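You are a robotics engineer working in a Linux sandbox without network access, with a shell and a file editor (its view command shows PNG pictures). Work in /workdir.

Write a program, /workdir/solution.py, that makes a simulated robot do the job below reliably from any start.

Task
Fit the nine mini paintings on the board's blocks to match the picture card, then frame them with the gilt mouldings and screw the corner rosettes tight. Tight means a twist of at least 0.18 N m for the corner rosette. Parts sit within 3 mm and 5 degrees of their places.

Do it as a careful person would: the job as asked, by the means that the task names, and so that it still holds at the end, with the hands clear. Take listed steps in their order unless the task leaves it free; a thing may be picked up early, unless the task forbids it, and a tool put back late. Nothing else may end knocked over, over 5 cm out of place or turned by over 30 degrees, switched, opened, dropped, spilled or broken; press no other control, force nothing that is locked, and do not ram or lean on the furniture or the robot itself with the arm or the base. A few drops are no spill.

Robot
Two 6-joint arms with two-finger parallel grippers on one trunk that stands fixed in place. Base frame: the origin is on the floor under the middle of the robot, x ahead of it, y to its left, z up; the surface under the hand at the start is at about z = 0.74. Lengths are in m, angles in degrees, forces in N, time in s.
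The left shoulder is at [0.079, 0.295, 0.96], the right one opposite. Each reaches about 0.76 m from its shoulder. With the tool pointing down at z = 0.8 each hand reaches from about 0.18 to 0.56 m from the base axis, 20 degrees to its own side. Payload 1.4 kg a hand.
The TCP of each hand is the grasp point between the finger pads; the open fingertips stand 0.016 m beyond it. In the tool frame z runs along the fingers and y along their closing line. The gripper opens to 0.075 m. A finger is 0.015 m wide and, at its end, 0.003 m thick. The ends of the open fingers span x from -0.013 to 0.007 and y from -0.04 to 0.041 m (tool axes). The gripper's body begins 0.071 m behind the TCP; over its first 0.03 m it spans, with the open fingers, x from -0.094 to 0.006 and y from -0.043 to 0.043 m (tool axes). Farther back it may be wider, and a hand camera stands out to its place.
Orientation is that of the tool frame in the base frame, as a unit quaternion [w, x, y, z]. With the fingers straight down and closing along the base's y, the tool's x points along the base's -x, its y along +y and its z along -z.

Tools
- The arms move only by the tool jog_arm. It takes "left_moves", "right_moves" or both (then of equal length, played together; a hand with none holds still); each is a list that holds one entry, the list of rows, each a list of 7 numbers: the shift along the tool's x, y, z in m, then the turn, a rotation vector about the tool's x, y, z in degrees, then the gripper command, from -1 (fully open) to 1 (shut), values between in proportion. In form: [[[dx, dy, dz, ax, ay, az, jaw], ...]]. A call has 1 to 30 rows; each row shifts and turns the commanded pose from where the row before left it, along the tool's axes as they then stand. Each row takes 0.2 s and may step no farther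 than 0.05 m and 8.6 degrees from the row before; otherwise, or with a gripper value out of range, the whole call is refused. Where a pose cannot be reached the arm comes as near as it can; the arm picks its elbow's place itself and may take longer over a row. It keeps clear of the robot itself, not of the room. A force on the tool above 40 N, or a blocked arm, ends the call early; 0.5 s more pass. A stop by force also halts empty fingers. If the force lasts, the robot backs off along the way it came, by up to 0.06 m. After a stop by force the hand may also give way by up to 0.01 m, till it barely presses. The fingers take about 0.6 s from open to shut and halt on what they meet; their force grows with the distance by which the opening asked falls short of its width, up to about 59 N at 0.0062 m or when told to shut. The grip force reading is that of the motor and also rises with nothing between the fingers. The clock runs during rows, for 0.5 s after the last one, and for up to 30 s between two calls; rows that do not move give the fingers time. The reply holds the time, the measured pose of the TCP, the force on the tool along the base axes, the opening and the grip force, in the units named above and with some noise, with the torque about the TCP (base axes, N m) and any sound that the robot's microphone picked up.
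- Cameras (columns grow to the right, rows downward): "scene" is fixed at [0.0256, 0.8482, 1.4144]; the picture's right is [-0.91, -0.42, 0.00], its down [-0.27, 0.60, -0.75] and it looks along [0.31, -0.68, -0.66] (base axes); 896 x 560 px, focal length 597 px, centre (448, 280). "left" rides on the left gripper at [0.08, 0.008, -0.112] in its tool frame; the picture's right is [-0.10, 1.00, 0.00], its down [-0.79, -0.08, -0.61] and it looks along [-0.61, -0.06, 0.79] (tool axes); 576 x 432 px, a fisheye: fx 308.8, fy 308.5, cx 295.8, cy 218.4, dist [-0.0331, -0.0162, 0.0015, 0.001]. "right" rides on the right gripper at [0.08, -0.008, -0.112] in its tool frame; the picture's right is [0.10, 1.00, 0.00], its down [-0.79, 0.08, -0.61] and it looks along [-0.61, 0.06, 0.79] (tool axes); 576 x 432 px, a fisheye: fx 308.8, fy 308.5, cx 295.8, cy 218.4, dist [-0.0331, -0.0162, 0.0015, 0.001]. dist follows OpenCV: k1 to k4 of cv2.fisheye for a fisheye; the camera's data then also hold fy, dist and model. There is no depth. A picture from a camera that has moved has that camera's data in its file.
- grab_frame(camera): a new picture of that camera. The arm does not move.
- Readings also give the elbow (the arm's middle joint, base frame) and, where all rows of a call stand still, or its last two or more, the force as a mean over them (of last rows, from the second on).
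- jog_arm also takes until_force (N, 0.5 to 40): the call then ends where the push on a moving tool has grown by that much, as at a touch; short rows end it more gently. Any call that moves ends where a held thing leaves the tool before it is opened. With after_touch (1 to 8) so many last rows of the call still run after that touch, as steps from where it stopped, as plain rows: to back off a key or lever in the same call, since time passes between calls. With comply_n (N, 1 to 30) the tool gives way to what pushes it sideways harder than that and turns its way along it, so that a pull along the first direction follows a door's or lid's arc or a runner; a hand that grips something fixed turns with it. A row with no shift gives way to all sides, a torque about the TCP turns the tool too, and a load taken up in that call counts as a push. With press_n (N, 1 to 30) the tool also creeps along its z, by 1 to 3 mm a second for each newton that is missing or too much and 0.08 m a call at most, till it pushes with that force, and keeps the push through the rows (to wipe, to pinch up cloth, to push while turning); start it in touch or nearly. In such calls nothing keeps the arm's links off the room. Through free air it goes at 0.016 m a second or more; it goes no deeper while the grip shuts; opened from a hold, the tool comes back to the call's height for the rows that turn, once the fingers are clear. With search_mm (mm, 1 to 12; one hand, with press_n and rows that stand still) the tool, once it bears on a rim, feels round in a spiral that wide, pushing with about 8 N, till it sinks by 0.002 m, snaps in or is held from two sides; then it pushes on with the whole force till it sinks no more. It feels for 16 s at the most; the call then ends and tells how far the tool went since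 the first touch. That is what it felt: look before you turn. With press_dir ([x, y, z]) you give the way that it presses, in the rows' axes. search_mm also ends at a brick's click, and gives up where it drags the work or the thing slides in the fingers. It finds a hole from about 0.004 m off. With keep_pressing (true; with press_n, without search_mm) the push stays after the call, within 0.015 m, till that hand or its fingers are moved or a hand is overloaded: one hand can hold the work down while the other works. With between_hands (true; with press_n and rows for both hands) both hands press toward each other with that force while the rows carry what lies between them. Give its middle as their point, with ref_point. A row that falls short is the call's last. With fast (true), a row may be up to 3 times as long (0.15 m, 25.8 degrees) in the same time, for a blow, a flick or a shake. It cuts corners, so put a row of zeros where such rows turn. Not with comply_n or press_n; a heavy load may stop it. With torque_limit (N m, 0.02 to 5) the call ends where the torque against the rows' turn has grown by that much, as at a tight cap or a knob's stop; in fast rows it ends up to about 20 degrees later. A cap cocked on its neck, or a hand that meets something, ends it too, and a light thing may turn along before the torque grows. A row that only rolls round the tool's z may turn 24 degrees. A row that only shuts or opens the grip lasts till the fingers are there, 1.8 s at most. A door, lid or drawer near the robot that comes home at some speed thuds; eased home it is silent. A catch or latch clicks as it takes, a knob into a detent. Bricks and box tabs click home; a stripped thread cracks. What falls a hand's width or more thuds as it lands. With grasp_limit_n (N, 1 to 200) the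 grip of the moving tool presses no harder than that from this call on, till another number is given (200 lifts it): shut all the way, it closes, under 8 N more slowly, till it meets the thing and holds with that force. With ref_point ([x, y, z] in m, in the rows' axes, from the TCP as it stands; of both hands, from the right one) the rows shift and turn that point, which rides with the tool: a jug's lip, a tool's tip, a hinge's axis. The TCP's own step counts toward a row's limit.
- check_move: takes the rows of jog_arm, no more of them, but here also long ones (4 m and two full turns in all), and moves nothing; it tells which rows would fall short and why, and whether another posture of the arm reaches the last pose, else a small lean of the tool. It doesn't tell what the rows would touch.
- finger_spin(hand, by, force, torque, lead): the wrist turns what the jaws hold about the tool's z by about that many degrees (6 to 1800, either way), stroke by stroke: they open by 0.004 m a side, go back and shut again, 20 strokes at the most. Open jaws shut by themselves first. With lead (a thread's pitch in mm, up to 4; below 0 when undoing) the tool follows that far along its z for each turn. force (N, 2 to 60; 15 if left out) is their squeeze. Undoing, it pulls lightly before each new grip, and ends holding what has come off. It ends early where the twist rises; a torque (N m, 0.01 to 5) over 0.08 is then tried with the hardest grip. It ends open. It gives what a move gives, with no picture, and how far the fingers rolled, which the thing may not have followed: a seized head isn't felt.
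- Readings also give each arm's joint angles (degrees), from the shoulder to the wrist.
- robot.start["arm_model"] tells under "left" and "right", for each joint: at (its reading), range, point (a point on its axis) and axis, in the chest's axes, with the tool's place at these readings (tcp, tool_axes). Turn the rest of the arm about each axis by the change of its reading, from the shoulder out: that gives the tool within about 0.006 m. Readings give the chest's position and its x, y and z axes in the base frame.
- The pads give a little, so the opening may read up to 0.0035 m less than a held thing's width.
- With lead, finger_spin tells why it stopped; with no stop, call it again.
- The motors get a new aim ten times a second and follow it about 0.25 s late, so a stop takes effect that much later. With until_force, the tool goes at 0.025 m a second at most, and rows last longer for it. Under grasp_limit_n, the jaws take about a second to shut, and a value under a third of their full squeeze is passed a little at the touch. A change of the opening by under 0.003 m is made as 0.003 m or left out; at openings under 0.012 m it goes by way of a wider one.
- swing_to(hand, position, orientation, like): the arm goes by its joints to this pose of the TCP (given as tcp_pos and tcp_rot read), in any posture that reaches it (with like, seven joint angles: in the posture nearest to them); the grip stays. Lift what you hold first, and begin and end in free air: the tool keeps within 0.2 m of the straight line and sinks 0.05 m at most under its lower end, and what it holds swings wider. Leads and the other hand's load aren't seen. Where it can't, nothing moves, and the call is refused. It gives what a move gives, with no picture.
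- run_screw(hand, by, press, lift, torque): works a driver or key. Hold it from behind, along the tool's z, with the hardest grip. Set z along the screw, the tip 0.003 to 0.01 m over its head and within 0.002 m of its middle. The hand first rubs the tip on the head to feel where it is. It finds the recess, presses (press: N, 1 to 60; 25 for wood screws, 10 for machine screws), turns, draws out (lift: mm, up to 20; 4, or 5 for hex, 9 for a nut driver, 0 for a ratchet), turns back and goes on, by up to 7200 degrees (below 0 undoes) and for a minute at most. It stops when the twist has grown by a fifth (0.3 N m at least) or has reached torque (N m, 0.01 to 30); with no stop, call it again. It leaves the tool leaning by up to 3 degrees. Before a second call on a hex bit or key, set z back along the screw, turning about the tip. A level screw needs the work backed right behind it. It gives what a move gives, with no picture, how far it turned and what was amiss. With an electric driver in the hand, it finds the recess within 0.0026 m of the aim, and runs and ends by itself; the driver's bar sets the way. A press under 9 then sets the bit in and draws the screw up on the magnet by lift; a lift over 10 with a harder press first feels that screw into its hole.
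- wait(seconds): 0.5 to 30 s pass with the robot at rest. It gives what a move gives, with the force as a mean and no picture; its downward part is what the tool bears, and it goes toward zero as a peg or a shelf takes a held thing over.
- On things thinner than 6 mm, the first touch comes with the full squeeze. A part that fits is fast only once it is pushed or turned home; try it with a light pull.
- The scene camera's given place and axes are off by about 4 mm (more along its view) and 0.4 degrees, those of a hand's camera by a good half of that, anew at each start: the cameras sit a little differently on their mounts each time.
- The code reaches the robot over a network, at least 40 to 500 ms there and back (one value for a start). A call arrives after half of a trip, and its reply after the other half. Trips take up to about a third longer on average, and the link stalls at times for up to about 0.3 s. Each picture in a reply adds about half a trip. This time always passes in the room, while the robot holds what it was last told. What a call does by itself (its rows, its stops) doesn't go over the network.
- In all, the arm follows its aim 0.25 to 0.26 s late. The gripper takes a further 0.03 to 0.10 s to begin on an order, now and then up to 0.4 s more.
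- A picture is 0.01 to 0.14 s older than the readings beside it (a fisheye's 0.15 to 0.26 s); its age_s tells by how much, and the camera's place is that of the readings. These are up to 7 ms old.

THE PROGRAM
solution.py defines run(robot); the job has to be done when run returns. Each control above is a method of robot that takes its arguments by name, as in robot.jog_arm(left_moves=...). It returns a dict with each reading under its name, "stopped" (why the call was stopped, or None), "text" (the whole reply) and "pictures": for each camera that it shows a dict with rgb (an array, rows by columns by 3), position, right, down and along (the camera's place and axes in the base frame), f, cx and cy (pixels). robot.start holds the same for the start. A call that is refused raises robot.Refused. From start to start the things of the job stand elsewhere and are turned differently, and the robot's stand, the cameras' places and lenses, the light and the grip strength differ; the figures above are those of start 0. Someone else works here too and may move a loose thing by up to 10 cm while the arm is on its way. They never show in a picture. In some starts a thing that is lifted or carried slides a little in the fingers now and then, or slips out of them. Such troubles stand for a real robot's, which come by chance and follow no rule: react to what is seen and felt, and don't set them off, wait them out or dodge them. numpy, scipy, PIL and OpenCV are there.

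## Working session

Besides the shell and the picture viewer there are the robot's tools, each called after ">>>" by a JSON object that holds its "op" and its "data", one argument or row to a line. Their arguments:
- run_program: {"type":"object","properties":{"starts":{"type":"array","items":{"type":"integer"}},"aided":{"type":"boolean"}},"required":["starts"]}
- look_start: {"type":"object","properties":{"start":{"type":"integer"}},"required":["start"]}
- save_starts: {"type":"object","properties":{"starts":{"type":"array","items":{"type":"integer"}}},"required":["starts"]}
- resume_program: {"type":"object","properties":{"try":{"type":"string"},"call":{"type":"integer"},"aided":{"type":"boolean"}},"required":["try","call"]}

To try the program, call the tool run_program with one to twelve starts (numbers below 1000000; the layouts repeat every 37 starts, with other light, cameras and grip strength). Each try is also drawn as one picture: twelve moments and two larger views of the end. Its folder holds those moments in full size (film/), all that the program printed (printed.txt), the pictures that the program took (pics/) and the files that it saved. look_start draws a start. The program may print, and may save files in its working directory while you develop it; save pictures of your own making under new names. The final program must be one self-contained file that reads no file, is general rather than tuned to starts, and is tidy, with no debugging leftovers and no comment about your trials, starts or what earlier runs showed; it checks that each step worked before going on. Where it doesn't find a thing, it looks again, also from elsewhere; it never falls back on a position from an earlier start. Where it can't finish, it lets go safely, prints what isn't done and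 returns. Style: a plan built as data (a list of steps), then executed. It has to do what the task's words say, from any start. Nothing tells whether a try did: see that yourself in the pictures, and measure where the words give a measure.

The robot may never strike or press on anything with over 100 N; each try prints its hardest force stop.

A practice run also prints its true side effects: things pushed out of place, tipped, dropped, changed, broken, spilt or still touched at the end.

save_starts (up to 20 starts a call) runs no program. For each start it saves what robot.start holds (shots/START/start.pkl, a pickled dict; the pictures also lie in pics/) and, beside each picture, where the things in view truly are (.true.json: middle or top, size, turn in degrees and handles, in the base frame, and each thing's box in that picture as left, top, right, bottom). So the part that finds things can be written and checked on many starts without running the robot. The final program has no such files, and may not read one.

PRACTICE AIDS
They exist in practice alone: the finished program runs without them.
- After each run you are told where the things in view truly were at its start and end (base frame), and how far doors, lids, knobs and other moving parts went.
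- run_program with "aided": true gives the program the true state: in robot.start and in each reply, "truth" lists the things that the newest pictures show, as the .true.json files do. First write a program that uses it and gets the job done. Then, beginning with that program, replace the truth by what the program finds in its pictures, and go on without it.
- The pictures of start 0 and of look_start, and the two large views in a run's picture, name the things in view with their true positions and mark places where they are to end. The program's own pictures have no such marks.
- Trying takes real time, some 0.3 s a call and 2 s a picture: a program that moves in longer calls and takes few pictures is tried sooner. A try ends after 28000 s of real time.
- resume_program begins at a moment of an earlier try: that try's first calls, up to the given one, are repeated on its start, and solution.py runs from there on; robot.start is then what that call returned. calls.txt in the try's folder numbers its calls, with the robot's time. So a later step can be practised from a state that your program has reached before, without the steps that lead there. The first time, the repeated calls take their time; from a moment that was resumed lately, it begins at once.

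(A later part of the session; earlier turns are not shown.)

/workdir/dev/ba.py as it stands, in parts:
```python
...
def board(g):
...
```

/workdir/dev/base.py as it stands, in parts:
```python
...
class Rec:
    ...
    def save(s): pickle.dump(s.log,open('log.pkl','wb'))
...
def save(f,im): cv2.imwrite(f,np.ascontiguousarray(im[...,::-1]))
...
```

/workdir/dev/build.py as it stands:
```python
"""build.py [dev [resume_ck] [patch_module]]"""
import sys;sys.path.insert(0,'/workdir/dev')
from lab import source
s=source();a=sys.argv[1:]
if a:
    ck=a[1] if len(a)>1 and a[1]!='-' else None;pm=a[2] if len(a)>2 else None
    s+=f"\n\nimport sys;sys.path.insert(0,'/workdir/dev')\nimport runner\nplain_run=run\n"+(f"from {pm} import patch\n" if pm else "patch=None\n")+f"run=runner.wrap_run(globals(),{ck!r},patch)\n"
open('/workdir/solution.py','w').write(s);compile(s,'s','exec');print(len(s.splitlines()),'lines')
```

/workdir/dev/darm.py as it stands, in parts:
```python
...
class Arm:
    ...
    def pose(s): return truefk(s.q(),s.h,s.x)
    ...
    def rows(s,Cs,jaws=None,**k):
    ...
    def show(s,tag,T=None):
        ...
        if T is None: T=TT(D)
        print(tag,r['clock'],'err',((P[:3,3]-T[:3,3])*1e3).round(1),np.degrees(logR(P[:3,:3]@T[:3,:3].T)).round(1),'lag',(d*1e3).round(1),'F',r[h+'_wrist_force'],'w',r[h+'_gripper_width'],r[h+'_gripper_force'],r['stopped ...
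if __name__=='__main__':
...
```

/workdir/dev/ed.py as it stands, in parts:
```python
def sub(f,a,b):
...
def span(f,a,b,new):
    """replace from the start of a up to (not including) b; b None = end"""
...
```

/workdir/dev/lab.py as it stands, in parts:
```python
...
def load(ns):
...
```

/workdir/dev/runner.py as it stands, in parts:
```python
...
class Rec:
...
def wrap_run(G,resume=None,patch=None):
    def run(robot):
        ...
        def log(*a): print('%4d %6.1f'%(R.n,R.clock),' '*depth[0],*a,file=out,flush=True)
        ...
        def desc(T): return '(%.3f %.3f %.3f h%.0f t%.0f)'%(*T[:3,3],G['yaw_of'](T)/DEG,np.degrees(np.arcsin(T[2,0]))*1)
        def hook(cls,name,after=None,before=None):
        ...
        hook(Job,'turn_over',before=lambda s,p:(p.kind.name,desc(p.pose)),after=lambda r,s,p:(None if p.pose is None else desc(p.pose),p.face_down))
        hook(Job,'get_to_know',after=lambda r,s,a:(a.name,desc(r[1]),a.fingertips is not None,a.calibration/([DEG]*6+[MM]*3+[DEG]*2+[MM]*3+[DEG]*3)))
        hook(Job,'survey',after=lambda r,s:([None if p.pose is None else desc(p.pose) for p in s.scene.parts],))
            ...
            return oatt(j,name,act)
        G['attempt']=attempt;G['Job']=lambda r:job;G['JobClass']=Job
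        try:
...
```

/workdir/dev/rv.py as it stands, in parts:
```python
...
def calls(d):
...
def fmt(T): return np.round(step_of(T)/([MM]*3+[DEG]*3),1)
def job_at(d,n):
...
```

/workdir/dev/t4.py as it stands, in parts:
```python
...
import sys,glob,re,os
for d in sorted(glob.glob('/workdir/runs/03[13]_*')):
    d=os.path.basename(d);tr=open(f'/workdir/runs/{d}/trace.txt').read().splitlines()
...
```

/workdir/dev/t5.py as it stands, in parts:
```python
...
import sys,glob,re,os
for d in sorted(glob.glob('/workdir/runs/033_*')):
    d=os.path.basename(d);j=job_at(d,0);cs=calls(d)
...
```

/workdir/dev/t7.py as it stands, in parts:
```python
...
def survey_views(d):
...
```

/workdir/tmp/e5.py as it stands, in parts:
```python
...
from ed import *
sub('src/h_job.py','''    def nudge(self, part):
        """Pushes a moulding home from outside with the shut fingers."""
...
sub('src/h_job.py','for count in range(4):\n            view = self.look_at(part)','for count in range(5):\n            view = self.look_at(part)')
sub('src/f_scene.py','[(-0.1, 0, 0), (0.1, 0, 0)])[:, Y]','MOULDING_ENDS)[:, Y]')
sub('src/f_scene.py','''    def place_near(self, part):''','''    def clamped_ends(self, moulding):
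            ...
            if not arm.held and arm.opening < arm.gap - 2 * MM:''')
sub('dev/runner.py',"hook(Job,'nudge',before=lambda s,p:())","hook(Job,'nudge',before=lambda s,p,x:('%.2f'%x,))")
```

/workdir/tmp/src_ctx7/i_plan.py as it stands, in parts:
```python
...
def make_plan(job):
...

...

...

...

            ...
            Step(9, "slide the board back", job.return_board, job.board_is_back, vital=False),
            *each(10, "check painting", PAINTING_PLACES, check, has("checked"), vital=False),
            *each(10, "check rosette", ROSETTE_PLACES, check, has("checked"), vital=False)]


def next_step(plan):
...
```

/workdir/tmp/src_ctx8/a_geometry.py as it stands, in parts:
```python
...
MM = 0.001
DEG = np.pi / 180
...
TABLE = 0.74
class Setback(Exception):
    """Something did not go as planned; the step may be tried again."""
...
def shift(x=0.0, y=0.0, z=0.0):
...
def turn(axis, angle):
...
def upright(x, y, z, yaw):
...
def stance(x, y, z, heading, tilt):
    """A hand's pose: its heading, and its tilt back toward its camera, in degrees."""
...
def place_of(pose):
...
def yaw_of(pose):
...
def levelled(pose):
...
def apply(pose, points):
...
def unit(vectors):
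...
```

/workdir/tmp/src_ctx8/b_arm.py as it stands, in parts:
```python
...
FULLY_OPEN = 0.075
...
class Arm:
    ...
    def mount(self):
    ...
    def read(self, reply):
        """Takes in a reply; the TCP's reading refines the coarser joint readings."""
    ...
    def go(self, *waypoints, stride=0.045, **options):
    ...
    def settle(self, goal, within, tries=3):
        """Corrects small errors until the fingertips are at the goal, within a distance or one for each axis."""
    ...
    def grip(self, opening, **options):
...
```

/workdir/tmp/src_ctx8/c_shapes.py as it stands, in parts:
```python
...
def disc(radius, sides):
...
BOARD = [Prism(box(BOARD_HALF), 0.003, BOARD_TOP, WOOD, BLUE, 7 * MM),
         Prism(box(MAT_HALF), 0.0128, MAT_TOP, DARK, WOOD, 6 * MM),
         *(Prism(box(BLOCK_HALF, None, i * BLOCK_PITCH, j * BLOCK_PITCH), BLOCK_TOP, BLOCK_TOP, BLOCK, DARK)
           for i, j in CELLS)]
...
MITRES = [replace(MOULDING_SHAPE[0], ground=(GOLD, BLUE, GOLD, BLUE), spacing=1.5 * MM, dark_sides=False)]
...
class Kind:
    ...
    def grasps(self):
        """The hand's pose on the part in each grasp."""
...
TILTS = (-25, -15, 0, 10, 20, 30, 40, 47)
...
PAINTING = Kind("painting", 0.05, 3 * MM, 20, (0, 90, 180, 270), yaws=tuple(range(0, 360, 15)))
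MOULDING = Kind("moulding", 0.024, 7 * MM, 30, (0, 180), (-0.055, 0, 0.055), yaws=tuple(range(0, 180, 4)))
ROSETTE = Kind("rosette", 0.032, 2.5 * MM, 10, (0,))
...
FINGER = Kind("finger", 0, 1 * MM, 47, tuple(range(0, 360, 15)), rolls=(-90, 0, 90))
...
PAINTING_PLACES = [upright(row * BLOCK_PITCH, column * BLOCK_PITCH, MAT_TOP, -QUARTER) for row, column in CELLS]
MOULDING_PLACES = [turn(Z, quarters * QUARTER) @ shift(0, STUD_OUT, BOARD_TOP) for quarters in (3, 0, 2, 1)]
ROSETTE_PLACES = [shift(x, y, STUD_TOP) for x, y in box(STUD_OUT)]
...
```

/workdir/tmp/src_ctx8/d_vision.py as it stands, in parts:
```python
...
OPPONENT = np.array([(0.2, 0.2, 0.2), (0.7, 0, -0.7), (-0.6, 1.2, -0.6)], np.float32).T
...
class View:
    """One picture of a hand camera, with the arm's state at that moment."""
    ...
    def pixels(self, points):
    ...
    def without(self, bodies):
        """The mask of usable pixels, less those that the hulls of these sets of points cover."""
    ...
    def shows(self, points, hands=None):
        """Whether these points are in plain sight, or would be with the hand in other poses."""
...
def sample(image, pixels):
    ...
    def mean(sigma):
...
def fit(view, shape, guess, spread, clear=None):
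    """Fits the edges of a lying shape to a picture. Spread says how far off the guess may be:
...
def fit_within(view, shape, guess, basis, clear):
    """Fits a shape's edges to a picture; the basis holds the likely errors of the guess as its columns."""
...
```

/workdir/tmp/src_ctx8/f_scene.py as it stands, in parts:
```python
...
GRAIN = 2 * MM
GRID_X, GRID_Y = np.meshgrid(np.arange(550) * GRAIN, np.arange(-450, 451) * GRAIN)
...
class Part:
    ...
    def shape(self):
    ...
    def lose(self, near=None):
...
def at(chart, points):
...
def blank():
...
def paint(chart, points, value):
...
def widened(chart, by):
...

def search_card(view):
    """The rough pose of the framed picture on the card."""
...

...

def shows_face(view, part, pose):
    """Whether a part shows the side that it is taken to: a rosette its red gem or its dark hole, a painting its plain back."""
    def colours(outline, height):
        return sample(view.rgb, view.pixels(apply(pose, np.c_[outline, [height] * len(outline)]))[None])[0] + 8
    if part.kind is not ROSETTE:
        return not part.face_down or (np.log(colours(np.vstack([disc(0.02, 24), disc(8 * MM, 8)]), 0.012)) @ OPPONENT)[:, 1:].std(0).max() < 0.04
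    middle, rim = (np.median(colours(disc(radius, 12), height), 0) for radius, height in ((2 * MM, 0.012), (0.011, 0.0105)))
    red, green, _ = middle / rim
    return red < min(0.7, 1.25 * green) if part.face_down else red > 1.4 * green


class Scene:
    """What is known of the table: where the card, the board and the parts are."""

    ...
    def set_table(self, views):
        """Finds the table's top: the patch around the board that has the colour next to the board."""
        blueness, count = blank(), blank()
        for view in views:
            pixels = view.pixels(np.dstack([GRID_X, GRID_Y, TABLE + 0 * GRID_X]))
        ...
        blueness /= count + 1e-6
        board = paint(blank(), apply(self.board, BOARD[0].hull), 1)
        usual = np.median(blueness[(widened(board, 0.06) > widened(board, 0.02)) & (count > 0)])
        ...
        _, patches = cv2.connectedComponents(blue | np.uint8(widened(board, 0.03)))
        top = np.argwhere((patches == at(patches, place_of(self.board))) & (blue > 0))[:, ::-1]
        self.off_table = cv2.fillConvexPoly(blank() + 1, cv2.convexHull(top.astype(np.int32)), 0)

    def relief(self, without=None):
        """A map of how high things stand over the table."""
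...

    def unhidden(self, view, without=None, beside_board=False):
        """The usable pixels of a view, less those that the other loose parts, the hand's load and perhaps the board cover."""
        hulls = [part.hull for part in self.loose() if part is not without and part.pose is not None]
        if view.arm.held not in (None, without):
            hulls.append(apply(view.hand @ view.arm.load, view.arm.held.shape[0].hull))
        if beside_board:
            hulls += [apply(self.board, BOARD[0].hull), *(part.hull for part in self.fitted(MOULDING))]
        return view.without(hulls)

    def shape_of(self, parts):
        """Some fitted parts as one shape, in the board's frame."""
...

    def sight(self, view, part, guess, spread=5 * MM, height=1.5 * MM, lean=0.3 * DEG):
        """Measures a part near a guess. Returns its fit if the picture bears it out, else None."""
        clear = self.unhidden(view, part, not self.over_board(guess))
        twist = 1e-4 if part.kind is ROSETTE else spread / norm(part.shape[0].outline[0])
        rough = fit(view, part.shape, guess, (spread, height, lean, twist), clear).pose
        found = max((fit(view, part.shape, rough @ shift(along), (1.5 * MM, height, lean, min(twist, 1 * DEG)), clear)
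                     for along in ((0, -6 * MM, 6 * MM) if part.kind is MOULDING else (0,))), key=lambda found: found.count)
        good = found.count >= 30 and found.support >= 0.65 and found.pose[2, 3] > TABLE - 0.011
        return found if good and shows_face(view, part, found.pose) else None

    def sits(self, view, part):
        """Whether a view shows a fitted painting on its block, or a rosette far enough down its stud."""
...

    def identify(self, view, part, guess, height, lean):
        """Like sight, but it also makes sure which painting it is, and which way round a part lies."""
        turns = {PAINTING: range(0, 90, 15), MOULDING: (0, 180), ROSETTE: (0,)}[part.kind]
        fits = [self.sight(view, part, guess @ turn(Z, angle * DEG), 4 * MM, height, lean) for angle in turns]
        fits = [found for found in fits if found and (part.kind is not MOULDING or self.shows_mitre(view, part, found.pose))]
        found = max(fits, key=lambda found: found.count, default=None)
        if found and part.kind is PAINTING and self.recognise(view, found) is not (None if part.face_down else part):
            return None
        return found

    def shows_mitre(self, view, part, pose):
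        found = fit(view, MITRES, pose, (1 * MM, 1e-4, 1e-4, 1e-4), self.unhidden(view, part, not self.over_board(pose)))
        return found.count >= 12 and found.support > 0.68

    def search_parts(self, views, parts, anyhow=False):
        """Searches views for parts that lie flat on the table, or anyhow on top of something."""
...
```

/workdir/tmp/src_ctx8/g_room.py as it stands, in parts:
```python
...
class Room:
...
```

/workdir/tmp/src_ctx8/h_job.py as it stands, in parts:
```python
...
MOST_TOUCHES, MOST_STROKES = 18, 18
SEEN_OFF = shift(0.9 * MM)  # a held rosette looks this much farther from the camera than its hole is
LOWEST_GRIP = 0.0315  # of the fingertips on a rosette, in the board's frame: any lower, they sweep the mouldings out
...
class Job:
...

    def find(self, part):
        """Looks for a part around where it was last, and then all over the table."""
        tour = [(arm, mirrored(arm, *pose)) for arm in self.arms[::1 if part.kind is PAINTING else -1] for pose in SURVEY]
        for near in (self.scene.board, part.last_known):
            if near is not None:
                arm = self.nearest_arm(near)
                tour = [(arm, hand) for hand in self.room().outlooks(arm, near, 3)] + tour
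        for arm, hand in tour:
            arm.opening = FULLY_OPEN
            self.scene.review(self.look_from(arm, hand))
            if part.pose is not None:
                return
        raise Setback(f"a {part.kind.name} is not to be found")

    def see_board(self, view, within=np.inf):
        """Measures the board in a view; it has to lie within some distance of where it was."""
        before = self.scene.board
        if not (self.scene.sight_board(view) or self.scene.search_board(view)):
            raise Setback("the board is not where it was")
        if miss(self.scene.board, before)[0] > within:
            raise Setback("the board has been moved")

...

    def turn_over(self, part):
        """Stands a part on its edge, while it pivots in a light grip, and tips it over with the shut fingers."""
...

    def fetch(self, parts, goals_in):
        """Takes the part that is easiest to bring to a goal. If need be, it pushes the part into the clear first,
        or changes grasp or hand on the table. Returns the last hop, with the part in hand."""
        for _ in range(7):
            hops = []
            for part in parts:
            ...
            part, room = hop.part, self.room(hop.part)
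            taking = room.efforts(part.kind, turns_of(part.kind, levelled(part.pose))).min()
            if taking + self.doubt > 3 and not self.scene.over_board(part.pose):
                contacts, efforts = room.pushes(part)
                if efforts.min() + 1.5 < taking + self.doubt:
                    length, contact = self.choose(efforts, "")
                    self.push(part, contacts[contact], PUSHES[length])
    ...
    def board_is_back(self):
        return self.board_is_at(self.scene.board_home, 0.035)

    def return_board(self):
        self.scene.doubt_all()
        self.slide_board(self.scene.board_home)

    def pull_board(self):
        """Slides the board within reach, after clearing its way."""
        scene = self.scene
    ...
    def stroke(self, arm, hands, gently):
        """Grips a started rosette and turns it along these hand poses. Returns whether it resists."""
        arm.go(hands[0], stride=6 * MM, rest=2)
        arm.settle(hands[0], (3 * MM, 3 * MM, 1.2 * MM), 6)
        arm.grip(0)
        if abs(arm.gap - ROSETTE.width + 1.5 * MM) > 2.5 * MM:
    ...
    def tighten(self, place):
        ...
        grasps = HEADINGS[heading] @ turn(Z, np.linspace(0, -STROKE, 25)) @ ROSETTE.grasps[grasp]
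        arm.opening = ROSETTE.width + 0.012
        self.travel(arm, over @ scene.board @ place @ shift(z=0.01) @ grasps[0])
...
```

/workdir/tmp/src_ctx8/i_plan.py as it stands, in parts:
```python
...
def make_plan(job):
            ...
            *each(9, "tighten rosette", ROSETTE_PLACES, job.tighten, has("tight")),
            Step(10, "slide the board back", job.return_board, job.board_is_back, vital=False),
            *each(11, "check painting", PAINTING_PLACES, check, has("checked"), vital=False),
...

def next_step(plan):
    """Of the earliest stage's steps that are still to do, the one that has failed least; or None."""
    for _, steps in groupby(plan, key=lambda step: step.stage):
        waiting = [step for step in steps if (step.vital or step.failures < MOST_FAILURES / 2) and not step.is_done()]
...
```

```bash
cd /workdir/dev; cat ed.py; cat > e1.py <<'E'
from ed import *
f='src/f_scene.py'
span(f,'def shows_face(','class Scene:','''def shows_face(view, part, pose):
    """Whether a part shows the side that it is taken to: a rosette its red gem or its dark hole, a painting its plain back."""
    def colours(outline, height):
        points = apply(pose, np.c_[outline, [height] * len(outline)])
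        return (sample(view.rgb, view.pixels(points)[None])[0] + 8)[view.shows(points) | ~view.shows(points).any()]
    if part.kind is not ROSETTE:
        return not part.face_down or (np.log(colours(np.vstack([disc(0.02, 24), disc(8 * MM, 8)]), 0.012)) @ OPPONENT)[:, 1:].std(0).max() < 0.04
    hole, gem, rim = (np.median(colours(disc(radius, 12), 0.012), 0) for radius in (1.5 * MM, 3.3 * MM, 0.011))
    is_red = gem[0] / rim[0] > 1.12 * gem[1] / rim[1]
    return not is_red and hole[0] < 0.72 * rim[0] if part.face_down else is_red


''')
span(f,'    def sight(self','    def sits(','''    def sight(self, view, part, guess, spread=5 * MM, height=1.5 * MM, lean=0.3 * DEG):
        """Measures a part near a guess. Returns its fit if the picture bears it out, else None."""
        clear = self.unhidden(view, part, not self.over_board(guess))
        twist = 1e-4 if part.kind is ROSETTE else spread / norm(part.shape[0].outline[0])
        rough = fit(view, part.shape, guess, (spread, height, lean, twist), clear).pose
        if part.kind is MOULDING:
            rough = max((fit_mitres(view, rough @ shift(along), 8 * MM, clear) for along in (0, -0.02, 0.02)), key=lambda found: found.count).pose
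        found = fit(view, part.shape, rough, (1.5 * MM, height, lean, min(twist, 1 * DEG)), clear)
        return found if found.count >= 30 and found.support >= 0.65 and found.pose[2, 3] > TABLE - 0.011 else None

''')
span(f,'    def identify(','    def search_parts(','''    def identify(self, view, part, guess, height, lean):
        """Like sight, but it also makes sure which painting it is, and which way round and up a part lies."""
        turns = {PAINTING: range(0, 90, 15), MOULDING: (0, 180), ROSETTE: (0,)}[part.kind]
        fits = [self.sight(view, part, guess @ turn(Z, angle * DEG), 4 * MM, height, lean) for angle in turns]
        fits = [found for found in fits if found and shows_face(view, part, found.pose)]
        if part.kind is MOULDING:
            clear = self.unhidden(view, part, not self.over_board(guess))
            fits = [fit_mitres(view, found.pose, 1 * MM, clear) for found in fits]
            fits = [found for found in fits if found.count >= 12 and found.support > 0.55]
        found = max(fits, key=lambda found: found.count, default=None)
        if found and part.kind is PAINTING and self.recognise(view, found) is not (None if part.face_down else part):
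            return None
        return found

''')
sub(f,'''def shows_face(''','''def fit_mitres(view, pose, spread, clear):
    """Fits only the ends of a moulding, which may lie farther along it by some spread."""
    return fit_within(view, MITRES, pose, np.diag([spread, 0.5 * MM, 1e-4, 1e-4, 1e-4, 1e-4]), clear)


def shows_face(''')
span(f,'    def unhidden(','    def shape_of(','''    def unhidden(self, view, without=None, beside_board=False):
        """The usable pixels of a view, less those that the other loose parts, the hand's load and perhaps the board cover."""
        hulls = [part.hull for part in self.parts if part is not without and part.pose is not None and (beside_board or part.place is None)]
        if view.arm.held not in (None, without):
            hulls.append(apply(view.hand @ view.arm.load, view.arm.held.shape[0].hull))
        return view.without(hulls + [apply(self.board, BOARD[0].hull)] * beside_board)

''')
E
python e1.py
cat > t9.py <<'E'
# moulding identify benchmark on survey views
from t7 import *
import glob,time
tot=0;rows=[]
for d in sorted(glob.glob('/workdir/runs/03[13]_*')):
    d=os.path.basename(d)
    try: j,vs=survey_views(d)
    except Exception as e: print(d,e);continue
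    S=j.scene;al={}
    for n,_,_,r in calls(d):
        if n<=vs[-1].n:
            for t in r.get('truth',[]):
                if 'mould' in t['name']: al[tuple(np.round(t['centre'][:2],2))]=t
    ms=[p for p in S.parts if p.kind is MOULDING];part=ms[0]
    for p in ms: p.pose=None
    t0=time.time();S.search_parts(vs,ms);o=[]
    for p in ms:
        if p.pose is None: o.append('-');continue
        t=min(al.values(),key=lambda t:norm(np.subtract(t['centre'][:2],p.pose[:2,3])))
        E=inv(upright(*t['centre'][:2],TABLE,(t['yaw']+180)*DEG))@p.pose;o.append('%.0f,%.0f,%.0f h%.0f'%(*place_of(E)/MM,yaw_of(E)/DEG))
    print(d,o,'%.0fs'%(time.time()-t0))
    for p in ms: p.pose=None
    rng=np.random.default_rng(0)
    for t in al.values():
        T=upright(*t['centre'][:2],TABLE,(t['yaw']+180)*DEG)
        for v in vs[8:]:
            if v.shows(apply(T,part.shape[0].hull)).mean()<.3: continue
            G=T@shift(rng.normal(0,.015),rng.normal(0,.003))
            for ang in (0,180):
                f=S.sight(v,part,G@turn(Z,ang*DEG),4*MM)
                if f:
                    g=fit_mitres(v,f.pose,1*MM,S.unhidden(v,part,True));rows.append((ang,g.count,g.support,abs((inv(T)@f.pose)[0,3])/MM))
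                else: rows.append((ang,0,0,0))
r=np.array(rows);np.save('/workdir/tmp/mit.npy',r)
for th in (.45,.55,.6,.68):
    for c in (12,16): print(th,c,[(int(((r[:,0]==a)&(r[:,1]>=c)&(r[:,2]>th)).sum())) for a in (0,180)],len(r)//2)
E
time python t9.py
```

```text
def sub(f,a,b):
    f='/workdir/'+f;s=open(f).read();assert s.count(a)==1,(f,s.count(a),a);open(f,'w').write(s.replace(a,b))
def span(f,a,b,new):
    """replace from the start of a up to (not including) b; b None = end"""
    f='/workdir/'+f;s=open(f).read();assert s.count(a)==1,(f,s.count(a),a);i=s.index(a);j=len(s) if b is None else s.index(b,i+1);open(f,'w').write(s[:i]+new+s[j:])
031_start1 ['-4,5,1 h0', '0,-5,-2 h-1', '5,-4,-2 h-1', '-3,4,-0 h-0'] 9s
031_start12 ['-5,-3,1 h-0', '4,3,-1 h0', '-4,6,-4 h1', '1,12,-4 h1'] 15s
031_start2 ['1,-3,-1 h-0', '1,-2,2 h-1', '4,2,-3 h-1', '-1,3,-1 h-1'] 8s
031_start20 ['6,-4,-0 h0', '-7,3,-0 h0', '7,-5,-1 h0', '-7,6,-3 h0'] 18s
031_start23 ['-11,3,0 h0', '-13,1,0 h1', '9,-3,-1 h0', '-6,-6,-3 h1'] 8s
031_start27 ['11,8,1 h0', '-11,-5,2 h-1', '-10,-4,-2 h-1', '7,5,-3 h-1'] 11s
031_start32 ['-2,-3,-1 h0', '-2,-3,3 h-0', '1,3,-1 h-0', '0,4,-1 h-0'] 8s
031_start6 ['3,3,2 h-0', '-6,-1,-1 h-0', '-2,1,-4 h-1', '4,-1,-3 h-1'] 15s
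033_start1 ['-4,5,1 h0', '1,-5,-2 h-0', '5,-4,-1 h-1', '-4,4,-0 h-0'] 11s
033_start12 ['-5,-4,1 h-0', '4,3,-1 h0', '-4,6,-4 h0', '0,12,-4 h1'] 18s
033_start2 ['1,-4,-1 h-0', '2,-1,2 h-1', '4,2,-3 h-1', '-0,3,-1 h-1'] 9s
033_start20 ['6,-4,-1 h0', '-6,4,-1 h0', '7,-5,-1 h0', '-7,6,-3 h0'] 16s
033_start22 ['-10,-11,-2 h-1', '17,9,2 h-1', '-16,-11,-3 h-1', '-14,-6,-3 h-2'] 8s
033_start23 ['-11,3,1 h-0', '-13,1,-0 h1', '10,-3,-1 h0', '-5,-7,-3 h1'] 8s
033_start32 ['-2,-3,-0 h0', '-2,-3,3 h-0', '1,3,-1 h-0', '1,4,-1 h-0'] 7s
033_start9 ['-10,0,-1 h-0', '-11,3,1 h-0', '8,-2,-3 h1', '10,-1,-1 h0'] 7s
0.45 12 [338, 3] 340
0.45 16 [286, 1] 340
0.55 12 [331, 2] 340
0.55 16 [279, 1] 340
0.6 12 [325, 0] 340
0.6 16 [276, 0] 340
0.68 12 [297, 0] 340
0.68 16 [262, 0] 340
real	4m55.465s
user	6m6.327s
sys	0m0.685s
```

```bash
cd /workdir/dev; cat > e2.py <<'E'
from ed import *
f='src/f_scene.py'
sub(f,'found.count >= 12 and found.support > 0.55]','found.count >= 12 and found.support > 0.6]')
span(f,'    def unhidden(','    def shape_of(','''    def unhidden(self, view, without=None, beside_board=False):
        """The usable pixels of a view, less those that other loose parts or rosettes, the hand's load and perhaps the board cover."""
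        hulls = [part.hull for part in self.parts if part is not without and part.pose is not None
                 and (part.place is None or part.kind is ROSETTE or beside_board)]
        if view.arm.held not in (None, without):
            hulls.append(apply(view.hand @ view.arm.load, view.arm.held.shape[0].hull))
        return view.without(hulls + [apply(self.board, BOARD[0].hull)] * beside_board)

''')
sub(f,'''def search_card(''','''def blueness_in(view, height, clear):
    """A map of how blue a view shows the points at some height, and a map of where it shows them."""
    pixels, eye = view.pixels(np.dstack([GRID_X, GRID_Y, height + 0 * GRID_X])), place_of(view.camera)
    return (np.log(sample(view.rgb, pixels) + 8) @ np.float32([-1, 0, 1]),
            (sample(clear, pixels) > 0) & (np.hypot(GRID_X - eye[0], GRID_Y - eye[1]) < 0.6))


def search_card(''')
span(f,'        blueness, count = blank(), blank()\n','        board = paint(','''        blueness, shown = map(np.array, zip(*(blueness_in(view, TABLE, view.clear) for view in views)))
        count = shown.sum(0)
        blueness = (blueness * shown).sum(0) / (count + 1e-6)
''')
sub(f,'''    def relief(''','''    def search_standing(self, views):
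        """Where most views show something unknown standing on the table (x across it), or None."""
        open_table, votes, count = widened(self.off_table + self.card_relief, 0.025) == 0, blank(), blank()
        for view in views:
            blueness, shown = blueness_in(view, TABLE + 0.012, self.unhidden(view, None, True))
            shown &= open_table
            if shown.any():
                votes += shown & (blueness < np.median(blueness[shown]) - 0.3)
                count += shown
        _, patches = cv2.connectedComponents(np.uint8((votes >= 3) & (votes > 0.7 * count)))
        sizes = np.bincount(patches.ravel())[1:]
        if sizes.max(initial=0) < 20:
            return None
        points = np.dstack([GRID_X, GRID_Y])[patches == sizes.argmax() + 1]
        across = np.linalg.eigh(np.cov(points.T))[1][:, 0]
        return upright(*points.mean(0), TABLE, np.arctan2(*across[::-1]))

    def relief(''')
f='src/h_job.py'
span(f,'    def find(self','    def see_board(','''    def find(self, part):
        """Looks for a part around where it was last, and then all over the table. If it stands on edge, it is tipped over."""
        tour = [(arm, mirrored(arm, *pose)) for arm in self.arms[::1 if part.kind is PAINTING else -1] for pose in SURVEY]
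        for near in (self.scene.board, part.last_known):
            if near is not None:
                arm = self.nearest_arm(near)
                tour = [(arm, hand) for hand in self.room().outlooks(arm, near, 3)] + tour
        views = []
        for arm, hand in tour:
            arm.opening = FULLY_OPEN
            views.append(self.look_from(arm, hand))
            self.scene.review(views[-1])
            if part.pose is not None:
                return
        if (standing := self.scene.search_standing(views)) is not None:
            part.lose(standing)
            self.tip_over(standing @ HEADINGS[::len(HEADINGS) // 2])
        if part.pose is None:
            raise Setback(f"a {part.kind.name} is not to be found")

''')
span(f,'    def turn_over(','    def fetch(','''    def tip_over(self, spots):
        """Sweeps the shut fingers through one of these poses, along its x, above what lies flat."""
        runs = spots[:, None] @ shift(np.array([-0.035, 0.035]), 0, 0.019)
        way, index, grasp = self.choose([self.room().efforts(FINGER, run).sum(0) for run in runs], "a part stands out of reach")
        arm, (start, end) = self.arms[index], runs[way] @ FINGER.grasps[grasp]
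        arm.opening = 0
        self.travel(arm, shift(z=HOVER) @ start)
        arm.go(start, end, stride=8 * MM, free=False)
        self.look_around(arm)

    def turn_over(self, part):
        """Stands a part on its edge and draws it on over that edge, while it pivots in a light grip."""
        def spots_in(room):
            spots, efforts = room.spots(part, near, self.random, widened(room.charts[0], 0.03))
            efforts = efforts.reshape(*efforts.shape[:2], -1, len(TILTS))
            efforts = efforts + efforts[..., -1:] + np.where(np.equal(TILTS, TILTS[0]), 0, np.inf)
            return spots, efforts.reshape(*efforts.shape[:2], -1)

        near, width = part.pose, part.kind.width
        hop = self.fetch([part], spots_in)
        arm, spot = hop.arm, levelled(hop.target @ hop.grasp)
        x, z = np.outer((0.6, 0.6, -0.2), (width, 0)).T + np.outer((0.5, 0.5, 0.35), (0, width)).T + np.array([(20, 0, -10), (10, -10, -8)]) * MM
        start, *path = spot @ stance(x, 0, z, 0, TILTS[-1])
        self.travel(arm, shift(z=0.02) @ start)
        try:
            arm.grip(0, grasp_limit_n=5)
            arm.go(start, *path, stride=3 * MM, rest=2, free=False)
            arm.go(arm.hand, free=False)
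        finally:
            arm.held = None
            part.lose(spot)
            arm.grip(FULLY_OPEN, grasp_limit_n=200)
        self.look_around(arm)
        if part.pose is None:
            self.tip_over(spot[None] @ shift(0.3 * width) @ turn(Z, np.pi))

''')
sub(f,'''x, z = np.outer((0.6, 0.6, -0.2), (width, 0)).T + np.outer((0.5, 0.5, 0.35), (0, width)).T + np.array([(20, 0, -10), (10, -10, -8)]) * MM
''','''x, z = np.array([(0.6, 0.6, -0.2), (0.5, 0.5, 0.35)]) * width + np.array([(20, 0, -10), (10, -10, -8)]) * MM
''')
sub(f,'        for _ in range(7):\n            hops = []','        for count in range(7):\n            hops = []')
sub(f,'''            taking = room.efforts(part.kind, turns_of(part.kind, levelled(part.pose))).min()
            if taking + self.doubt > 3 and not self.scene.over_board(part.pose):
                contacts, efforts = room.pushes(part)
                if efforts.min() + 1.5 < taking + self.doubt:
''','''            taking = room.efforts(part.kind, turns_of(part.kind, levelled(part.pose))).min() + self.doubt * (count == 0)
            if taking > 3 and not self.scene.over_board(part.pose):
                contacts, efforts = room.pushes(part)
                if efforts.min() + 1.5 < taking:
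''')
# tighten: wider opening, settle before going down
sub(f,'''        arm.go(hands[0], stride=6 * MM, rest=2)
        arm.settle(hands[0], (3 * MM, 3 * MM, 1.2 * MM), 6)
''','''        arm.settle(shift(z=0.012) @ hands[0], 4 * MM)
        if not self.lower(arm, hands[0], 6 * MM):
            raise Setback("the fingers met something")
        arm.settle(hands[0], (3 * MM, 3 * MM, 1.2 * MM), 6)
''')
s=open('/workdir/'+f).read();s=s.replace('ROSETTE.width + 0.012','ROSETTE.width + 0.02');open('/workdir/'+f,'w').write(s)
sub(f,'''        return self.board_is_at(self.scene.board_home, 0.035)

    def return_board(self):
        self.scene.doubt_all()
        self.slide_board(self.scene.board_home)
''','''        return self.board_is_at(self.scene.board_home, 0.035)

    def return_board(self):
        """Slides the board back to just short of where it stood."""
        scene = self.scene
        scene.part_at(PAINTING_PLACES[4]).checked = False
        self.slide_board(shift(*0.015 * unit(place_of(scene.board) - place_of(scene.board_home))) @ scene.board_home)
''')
f='src/i_plan.py'
span(f,'            Step(10, "slide the board back"','\n\ndef next_step','''            *each(10, "check painting", PAINTING_PLACES, check, has("checked"), vital=False),
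            *each(10, "check rosette", ROSETTE_PLACES, check, has("checked"), vital=False),
            Step(11, "slide the board back", job.return_board, job.board_is_back, vital=False)]
''')
E
python e2.py
cat > t10.py <<'E'
from rv import *
import os,time
d='033_start1';ns=sorted(int(f[:-4]) for f in os.listdir(f'/workdir/runs/{d}/views'))
for lo,hi in ((797,824),(850,883),(925,957)):
    j=job_at(d,lo);vs=[]
    for n in ns:
        if lo<=n<=hi:
            r=pickle.load(open(f'/workdir/runs/{d}/views/{n}.pkl','rb'));a=j.arms[r['arm']=='right'];a.joints,a.gap=r['joints'],r['gap'];vs.append(View(a,dict(r['lens'],rgb=cv2.imdecode(r['png'],1))))
    for p in j.scene.loose(): p.pose=None
    for rep in range(2):
        t=time.time();T=j.scene.search_standing(vs);print(len(vs),None if T is None else fmt(T),time.time()-t)
        m=j.scene.part_at(MOULDING_PLACES[2]);m.pose=j.scene.board@shift(0,-.15,.012)@turn(Z,np.pi)
    for v in vs: j.scene.review(v)
    print([None if p.pose is None else fmt(p.pose) for p in j.scene.loose()])
print([t for t in calls(d)[-1][3].get('truth',[]) if 'ros' in t['name']] or [t for t in [r for _,_,_,r in calls(d) if 'truth' in r][-1]['truth'] if 'ros' in t['name']])
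E
python t10.py
```

```text
13 [ 399.8 -153.3  740.    -0.    -0.   -91.3] 0.5541763305664062
13 [ 184.4  242.2  740.    -0.    -0.  -179.7] 0.5059072971343994
[None]
13 [ 407.9 -155.7  740.    -0.    -0.   -90.4] 0.5436146259307861
13 [ 183.3  213.3  740.    -0.    -0.  -178.1] 0.5403821468353271
[None]
14 [189.  254.6 740.    0.    0.  177.8] 0.579840898513794
14 [189.  254.6 740.    0.    0.  177.8] 0.5520188808441162
[None]
[{'name': 'corner rosette', 'centre': [0.278, -0.113, 0.778], 'size': [0.032, 0.032, 0.013], 'yaw': 49.0, 'tilt': 0, 'foot_top_z': [0.772, 0.785]}, {'name': 'corner rosette', 'centre': [0.538, -0.354, 0.756], 'size': [0.032, 0.032, 0.013], 'yaw': -39.0, 'tilt': 90, 'foot_top_z': [0.735, 0.777]}]
```

```bash
cd /workdir/dev
cat > t10.py <<'E'
from rv import *
import os,time
d='033_start1';ns=sorted(int(f[:-4]) for f in os.listdir(f'/workdir/runs/{d}/views'));ims=[]
for lo,hi in ((797,824),(925,957)):
    j=job_at(d,lo);vs=[];S=j.scene
    for n in ns:
        if lo<=n<=hi:
            r=pickle.load(open(f'/workdir/runs/{d}/views/{n}.pkl','rb'));a=j.arms[r['arm']=='right'];a.joints,a.gap=r['joints'],r['gap'];vs.append(View(a,dict(r['lens'],rgb=cv2.imdecode(r['png'],1))))
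    for p in j.scene.loose(): p.pose=None
    open_table, votes, count = widened(S.off_table + S.card_relief, 0.025) == 0, blank(), blank()
    for view in vs:
        blueness, shown = blueness_in(view, TABLE + 0.012, S.unhidden(view, None, True))
        shown &= open_table
        if shown.any():
            votes += shown & (blueness < np.median(blueness[shown]) - 0.3);count += shown
    ims.append(np.dstack([votes/(count+1e-6)*255,((votes>=3)&(votes>.7*count))*255,count*18]).clip(0,255).astype(np.uint8)[100:800,:450])
cv2.imwrite('/workdir/tmp/a.png',np.hstack(ims)[...,::-1])
E
python t10.py
```

```text
(no output)
```

View /workdir/tmp/a.png

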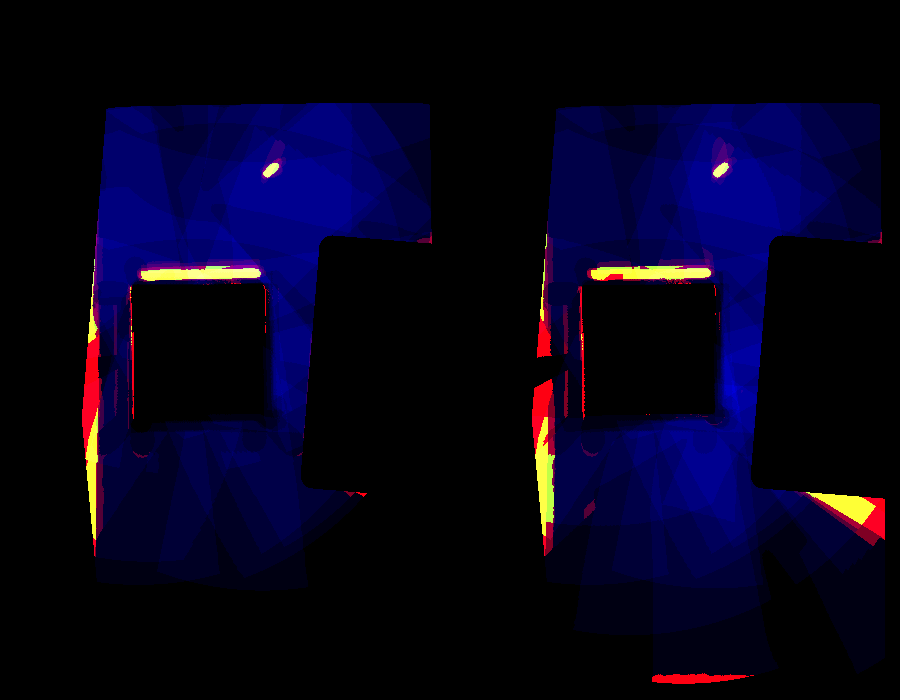

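```bash
cd /workdir/dev; cat > t11.py <<'E'
from t7 import *
import glob
ims=[]
for d in ['031_start27','031_start6']+[os.path.basename(x) for x in sorted(glob.glob('/workdir/runs/033_*'))]:
    j,vs=survey_views(d);S=j.scene;S.board=S.board_home;S.set_table(vs)
    blueness, shown = map(np.array, zip(*(blueness_in(view, TABLE, view.clear) for view in vs)));count=shown.sum(0);b=(blueness*shown).sum(0)/(count+1e-6)
    im=cv2.cvtColor(np.uint8(np.clip(128+b*250,0,255)*(count>0)),cv2.COLOR_GRAY2BGR)
    cs,_=cv2.findContours(np.uint8(S.off_table==0),cv2.RETR_LIST,cv2.CHAIN_APPROX_NONE);cv2.drawContours(im,cs,-1,(0,0,255),2)
    cv2.putText(im,d[-7:],(5,60),0,1,(0,255,255),2);ims.append(cv2.resize(im[30:870,:500],None,fx=.55,fy=.55,interpolation=cv2.INTER_AREA))
cv2.imwrite('/workdir/tmp/a.png',np.vstack([np.hstack(ims[:5]),np.hstack(ims[5:])]))
E
python t11.py
```

```text
(no output)
```

View /workdir/tmp/a.png

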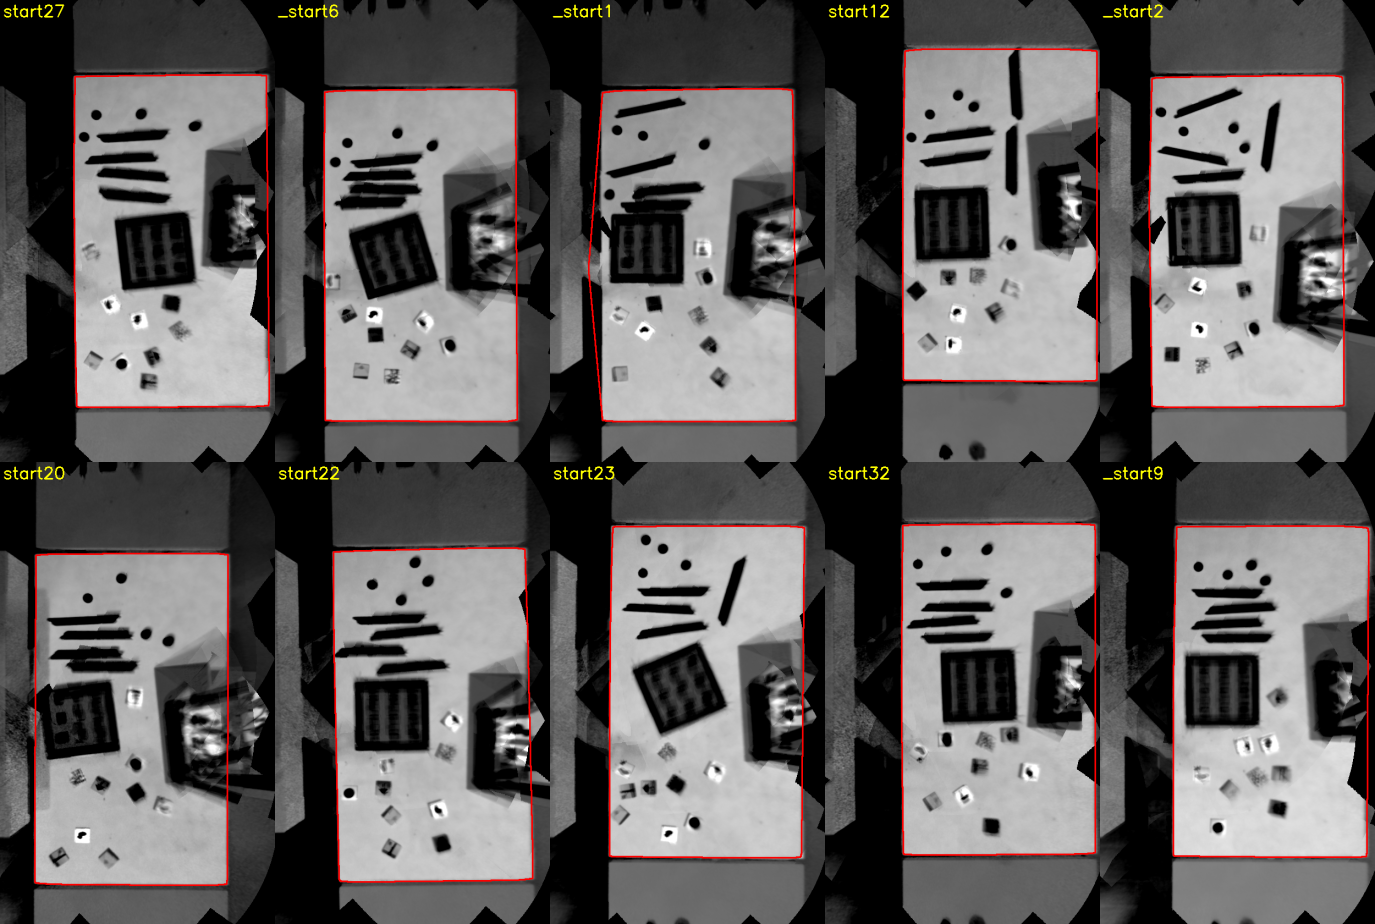

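```bash
cd /workdir/dev; cat > e3.py <<'E'
from ed import *
f='src/f_scene.py'
sub(f,'''        top = np.argwhere((patches == at(patches, place_of(self.board))) & (blue > 0))[:, ::-1]
        self.off_table = cv2.fillConvexPoly(blank() + 1, cv2.convexHull(top.astype(np.int32)), 0)
''','''        top = (patches == at(patches, place_of(self.board))) & (blue > 0)
        top &= GRID_X > np.median(top.argmax(1)[top.any(1)]) * GRAIN - 4 * MM
        self.off_table = cv2.fillConvexPoly(blank() + 1, cv2.convexHull(np.int32(np.argwhere(top)[:, ::-1])), 0)
''')
sub(f,'''        sizes = np.bincount(patches.ravel())[1:]
        if sizes.max(initial=0) < 20:
            return None
        points = np.dstack([GRID_X, GRID_Y])[patches == sizes.argmax() + 1]
''','''        sizes = np.bincount(patches.ravel())
        sizes[patches[widened(np.float32(~open_table), GRAIN) > 0]] = 0
        if sizes.max() < 20:
            return None
        points = np.dstack([GRID_X, GRID_Y])[patches == sizes.argmax()]
''')
sub(f,'open_table, votes, count = widened(self.off_table + self.card_relief, 0.025) == 0','open_table, votes, count = widened(self.off_table + self.card_relief, 0.01) == 0')
E
python e3.py; cat > t10.py <<'E'
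from t7 import *
import os,time
d='033_start1';ns=sorted(int(f[:-4]) for f in os.listdir(f'/workdir/runs/{d}/views'))
j,sv=survey_views(d);j.scene.board=j.scene.board_home;j.scene.set_table(sv);OT=j.scene.off_table
for lo,hi in ((797,824),(850,883),(925,957)):
    j=job_at(d,lo);vs=[];j.scene.off_table=OT
    for n in ns:
        if lo<=n<=hi:
            r=pickle.load(open(f'/workdir/runs/{d}/views/{n}.pkl','rb'));a=j.arms[r['arm']=='right'];a.joints,a.gap=r['joints'],r['gap'];vs.append(View(a,dict(r['lens'],rgb=cv2.imdecode(r['png'],1))))
    for p in j.scene.loose(): p.pose=None
    for rep in range(2):
        t=time.time();T=j.scene.search_standing(vs);print(len(vs),None if T is None else fmt(T),time.time()-t)
        m=j.scene.part_at(MOULDING_PLACES[2]);m.pose=j.scene.board@shift(0,-.15,.012)@turn(Z,np.pi)
import glob
for d in sorted(glob.glob('/workdir/runs/033_*')):
    j,vs=survey_views(os.path.basename(d));T=j.scene.search_standing(vs);print(d[-8:],None if T is None else fmt(T),sum(p.pose is None for p in j.scene.parts))
E
python t10.py; cat p_drag.py; grep -n "def nudge" -A12 ../src/h_job.py | head -5
```

```text
13 [ 399.8 -153.3  740.    -0.    -0.   -91.3] 0.4363725185394287
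13 [ 541.3 -361.2  740.    -0.    -0.  -131.5] 0.41385364532470703
13 [ 407.9 -155.7  740.    -0.    -0.   -90.4] 0.42150187492370605
13 [ 540.7 -360.4  740.    -0.    -0.  -131.9] 0.42507266998291016
14 [ 402.1 -155.4  740.     0.     0.   -89.9] 0.46177172660827637
14 [ 540.9 -361.1  740.    -0.    -0.  -131.9] 0.4514584541320801
3_start1 None 0
_start12 None 0
3_start2 [ 433.2 -481.3  740.    -0.    -0.  -108.4] 1
_start20 None 0
_start22 None 0
_start23 [ 647.5 -369.6  740.    -0.    -0.  -163.2] 1
_start32 None 0
3_start9 [ 494.1 -200.2  740.     0.     0.   -89.3] 1
def patch(G,job,R):
    np=G['np'];shift=G['shift'];S=job.scene;log=G['log']
    def att(n,f):
        if not G['attempt'](job,n,f): G['attempt'](job,'recover',job.recover)
    def run(R):
        job.survey()
        for _ in range(2):
            if not job.board_suits(): att('pull',job.pull_board)
        far=lambda p:-np.hypot(p.pose[0,3]-.06,abs(p.pose[1,3])-.3) if p.pose is not None else 0
        for kind,n in ((G['MOULDING'],2),(G['PAINTING'],1),(G['ROSETTE'],1)):
            for p in sorted(S.loose(kind),key=far)[:n]:
                P,ef=job.room(p).drags(p);ef[:,:2]+=3;i=np.unravel_index(ef.argmin(),ef.shape)
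                att('drag',lambda:job.drag(p,P[i]))
        for kind,n in ((G['ROSETTE'],2),(G['PAINTING'],2)):
            for p in sorted(S.loose(kind),key=far)[-n-1:][::-1]:
                if p.pose is not None and n:
                    n-=1;att('turn',lambda:job.turn_over(p))
    G['plain_run']=run
601:    def nudge(self, part, along):
602-        """Pushes a moulding home from outside with the shut fingers, so far from its middle."""
603-        scene, outside, inside = self.scene, part.place @ shift(along, 0.03), part.place @ shift(along, 0.012)
604-        index, grasp = self.choose(self.room().efforts(NUDGE, (scene.board @ outside)[None])[0], "the moulding is out of reach")
605-        arm, grasp = self.arms[index], NUDGE.grasps[grasp]
```

```bash
cd /workdir/dev; cat > p_exp.py <<'E'
import os,inspect
def patch(G,job,R):
    g=type('g',(),G);np=G['np'];shift=G['shift'];S=job.scene;log=G['log'];inv=np.linalg.inv;MM=.001;DEG=np.pi/180
    start=int(os.getcwd().split('start')[-1]);G['LIMIT'][0]=25
    def att(n,f):
        ok=G['attempt'](job,n,f)
        if not ok: G['attempt'](job,'recover',job.recover)
        return ok
    def gaps():
        th=R.truth;b=[t for t in th if 'board' in t['name']][0];B=G['upright'](*b['centre'][:2],.74,G['wrap'](b['yaw']*DEG,np.pi/2));o=np.full((4,2),np.nan)
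        for t in th:
            if 'mould' in t['name']:
                T=inv(B)@G['upright'](*t['centre'],t['yaw']*DEG);P=G['MOULDING_PLACES'];k=min(range(4),key=lambda k:np.linalg.norm((P[k]-T)[:2,3]));E=inv(P[k])@T
                o[k]=E[1,3]/MM,G['wrap'](G['yaw_of'](E),np.pi)/DEG
        return o
    def jolts(R):
        v=start//37;Scene=G['Scene'];osh=Scene.shape_of;Scene.shape_of=lambda s,parts:osh(s,parts) if parts else G['BOARD'][2:]
        job.survey()
        for _ in range(2):
            if not job.board_suits(): att('pull',job.pull_board)
        for place in G['MOULDING_PLACES']*2:
            if not S.part_at(place): att('lay',lambda:job.lay_moulding(place))
        place=G['ROSETTE_PLACES'][3 if v==5 else 0]
        arm,top=job.bring(S.loose(G['ROSETTE']),place);other=job.arms[arm is job.arms[0]]
        felt=np.mean([job.touch(arm,top@shift(0,a)) for a in (-5*MM,5*MM)])
        level,sight=(S.board@top)[2,3],(inv(arm.load)@arm.mount())[:3,3];arm.load=arm.load@shift(*(level-felt)*sight/sight[2])
        if v in (1,2): arm.go(shift(z=5*MM)@arm.hand);arm.grip(0,grasp_limit_n=(15,6)[v-1]);log('grip',arm.gap,R.last[arm.name+'_gripper_force'])
        def nudge(part,to):
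            out,ins=part.place@shift(0,.03),part.place@shift(0,.012+to)
            ef=job.room().efforts(G['NUDGE'],(S.board@out)[None])[0][job.arms.index(other)]
            if np.isinf(ef.min()): return
            gr=G['NUDGE'].grasps[ef.argmin()];other.opening=0;job.see_board(job.look_from(other,shift(z=.045)@S.board@out@gr));st=S.board@out@gr
            job.lower(other,st,4*MM);other.go(S.board@ins@gr,stride=3*MM,rest=2,free=False);other.go(st,shift(z=.045)@st,stride=.01,free=False)
        while R.clock<1250:
            before=gaps();bad=[k for k in range(4) if (4.5 if v==4 else 2.5)<before[k,0]<13]
            if bad:
                arm.go(shift(z=.04)@arm.hand)
                for k in bad: att('nudge%d'%k,lambda:nudge(S.part_at(G['MOULDING_PLACES'][k]),3.5*MM if v==4 else 0))
                job.travel(arm,job.hand_for(arm,shift(z=.02)@top));job.see_work(arm);arm.go(job.hand_for(arm,shift(z=5.5*MM)@top),stride=4*MM);job.see_work(arm);before=gaps()
            pose=top@G['SEEN_OFF']@shift(*job.random.normal(0,.5*MM,2));hover=shift(z=5.5*MM)@pose
            arm.settle(job.hand_for(arm,hover),(1.2*MM,1.2*MM,3*MM),2)
            arm.go(job.hand_for(arm,shift(z=-4.5*MM)@pose),stride=(1 if v==3 else 3)*MM,rest=2,free=False)
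            z=((arm.hand@arm.load)[2,3]+G['FLEX']*arm.force[2]-level)/MM;seen=job.see_work(arm);mid=gaps()
            arm.go(shift(z=5*MM)@arm.hand,job.hand_for(arm,hover),stride=4*MM);job.see_work(arm);after=gaps()
            log('PECK v%d z %.1f'%(v,z),'at',((inv(top)@seen)[:2,3]/MM),'gaps',before[:,0],'down',(mid-before)[:,0],'up',(after-mid)[:,0])
    def flips(R):
        job.survey();Job=G['JobClass'];src=open('/workdir/src/h_job.py').read();src=src[src.index('    def turn_over'):src.index('    def fetch')]
        src=src.replace('(0.6, 0.6, -0.2), (0.5, 0.5, 0.35)','(0.6, 0.6, 0.5), (0.5, 0.5, 0.5)').replace('(20, 0, -10), (10, -10, -8)','(14, 0, -1), (10, -7, -7)').replace('if part.pose is None:','if False:')
        exec('class Stand:\n'+src,G)
        near=lambda p:np.hypot(p.pose[0,3]-.4,abs(p.pose[1,3])-.35);n=0
        parts=[p for pair in zip(sorted(S.loose(G['PAINTING']),key=near),sorted(S.loose(G['ROSETTE']),key=near)) for p in pair][:4]
        while R.clock<1200:
            p=parts[n%4];n+=1;was=p.face_down
            if p.pose is None: att('find',lambda:job.find(p));log('FOUND',p.kind.name,p.pose is not None,p.face_down);continue
            if any(q.face_down for q in S.parts if q.kind is p.kind and q is not p): p=next(q for q in S.parts if q.kind is p.kind and q.face_down);was=True
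            if p.pose is None: att('find',lambda:job.find(p));continue
            stand=n%5==0
            att('stand' if stand else 'turn',lambda:G['Stand'].turn_over(job,p) if stand else job.turn_over(p))
            log('FLIP',p.kind.name,'stand' if stand else '',was,'->',None if p.pose is None else p.face_down,[(t['name'][5:8],t['tilt']) for t in R.truth if t['tilt']>5])
            if p.pose is None: att('find',lambda:job.find(p));log('FOUND',p.kind.name,p.pose is not None,p.face_down)
    G['plain_run']=jolts if start%37==9 else flips
E
cd ..; python - <<'E'
import sys;sys.path.insert(0,'dev')
from ed import *
sub('dev/runner.py',"        hook(Job,'get_to_know'","        hook(Job,'tip_over',before=lambda s,p:(desc(p[0]),))\n        hook(Job,'get_to_know'")
E
python dev/build.py dev - p_exp
```

```text
2052 lines
```

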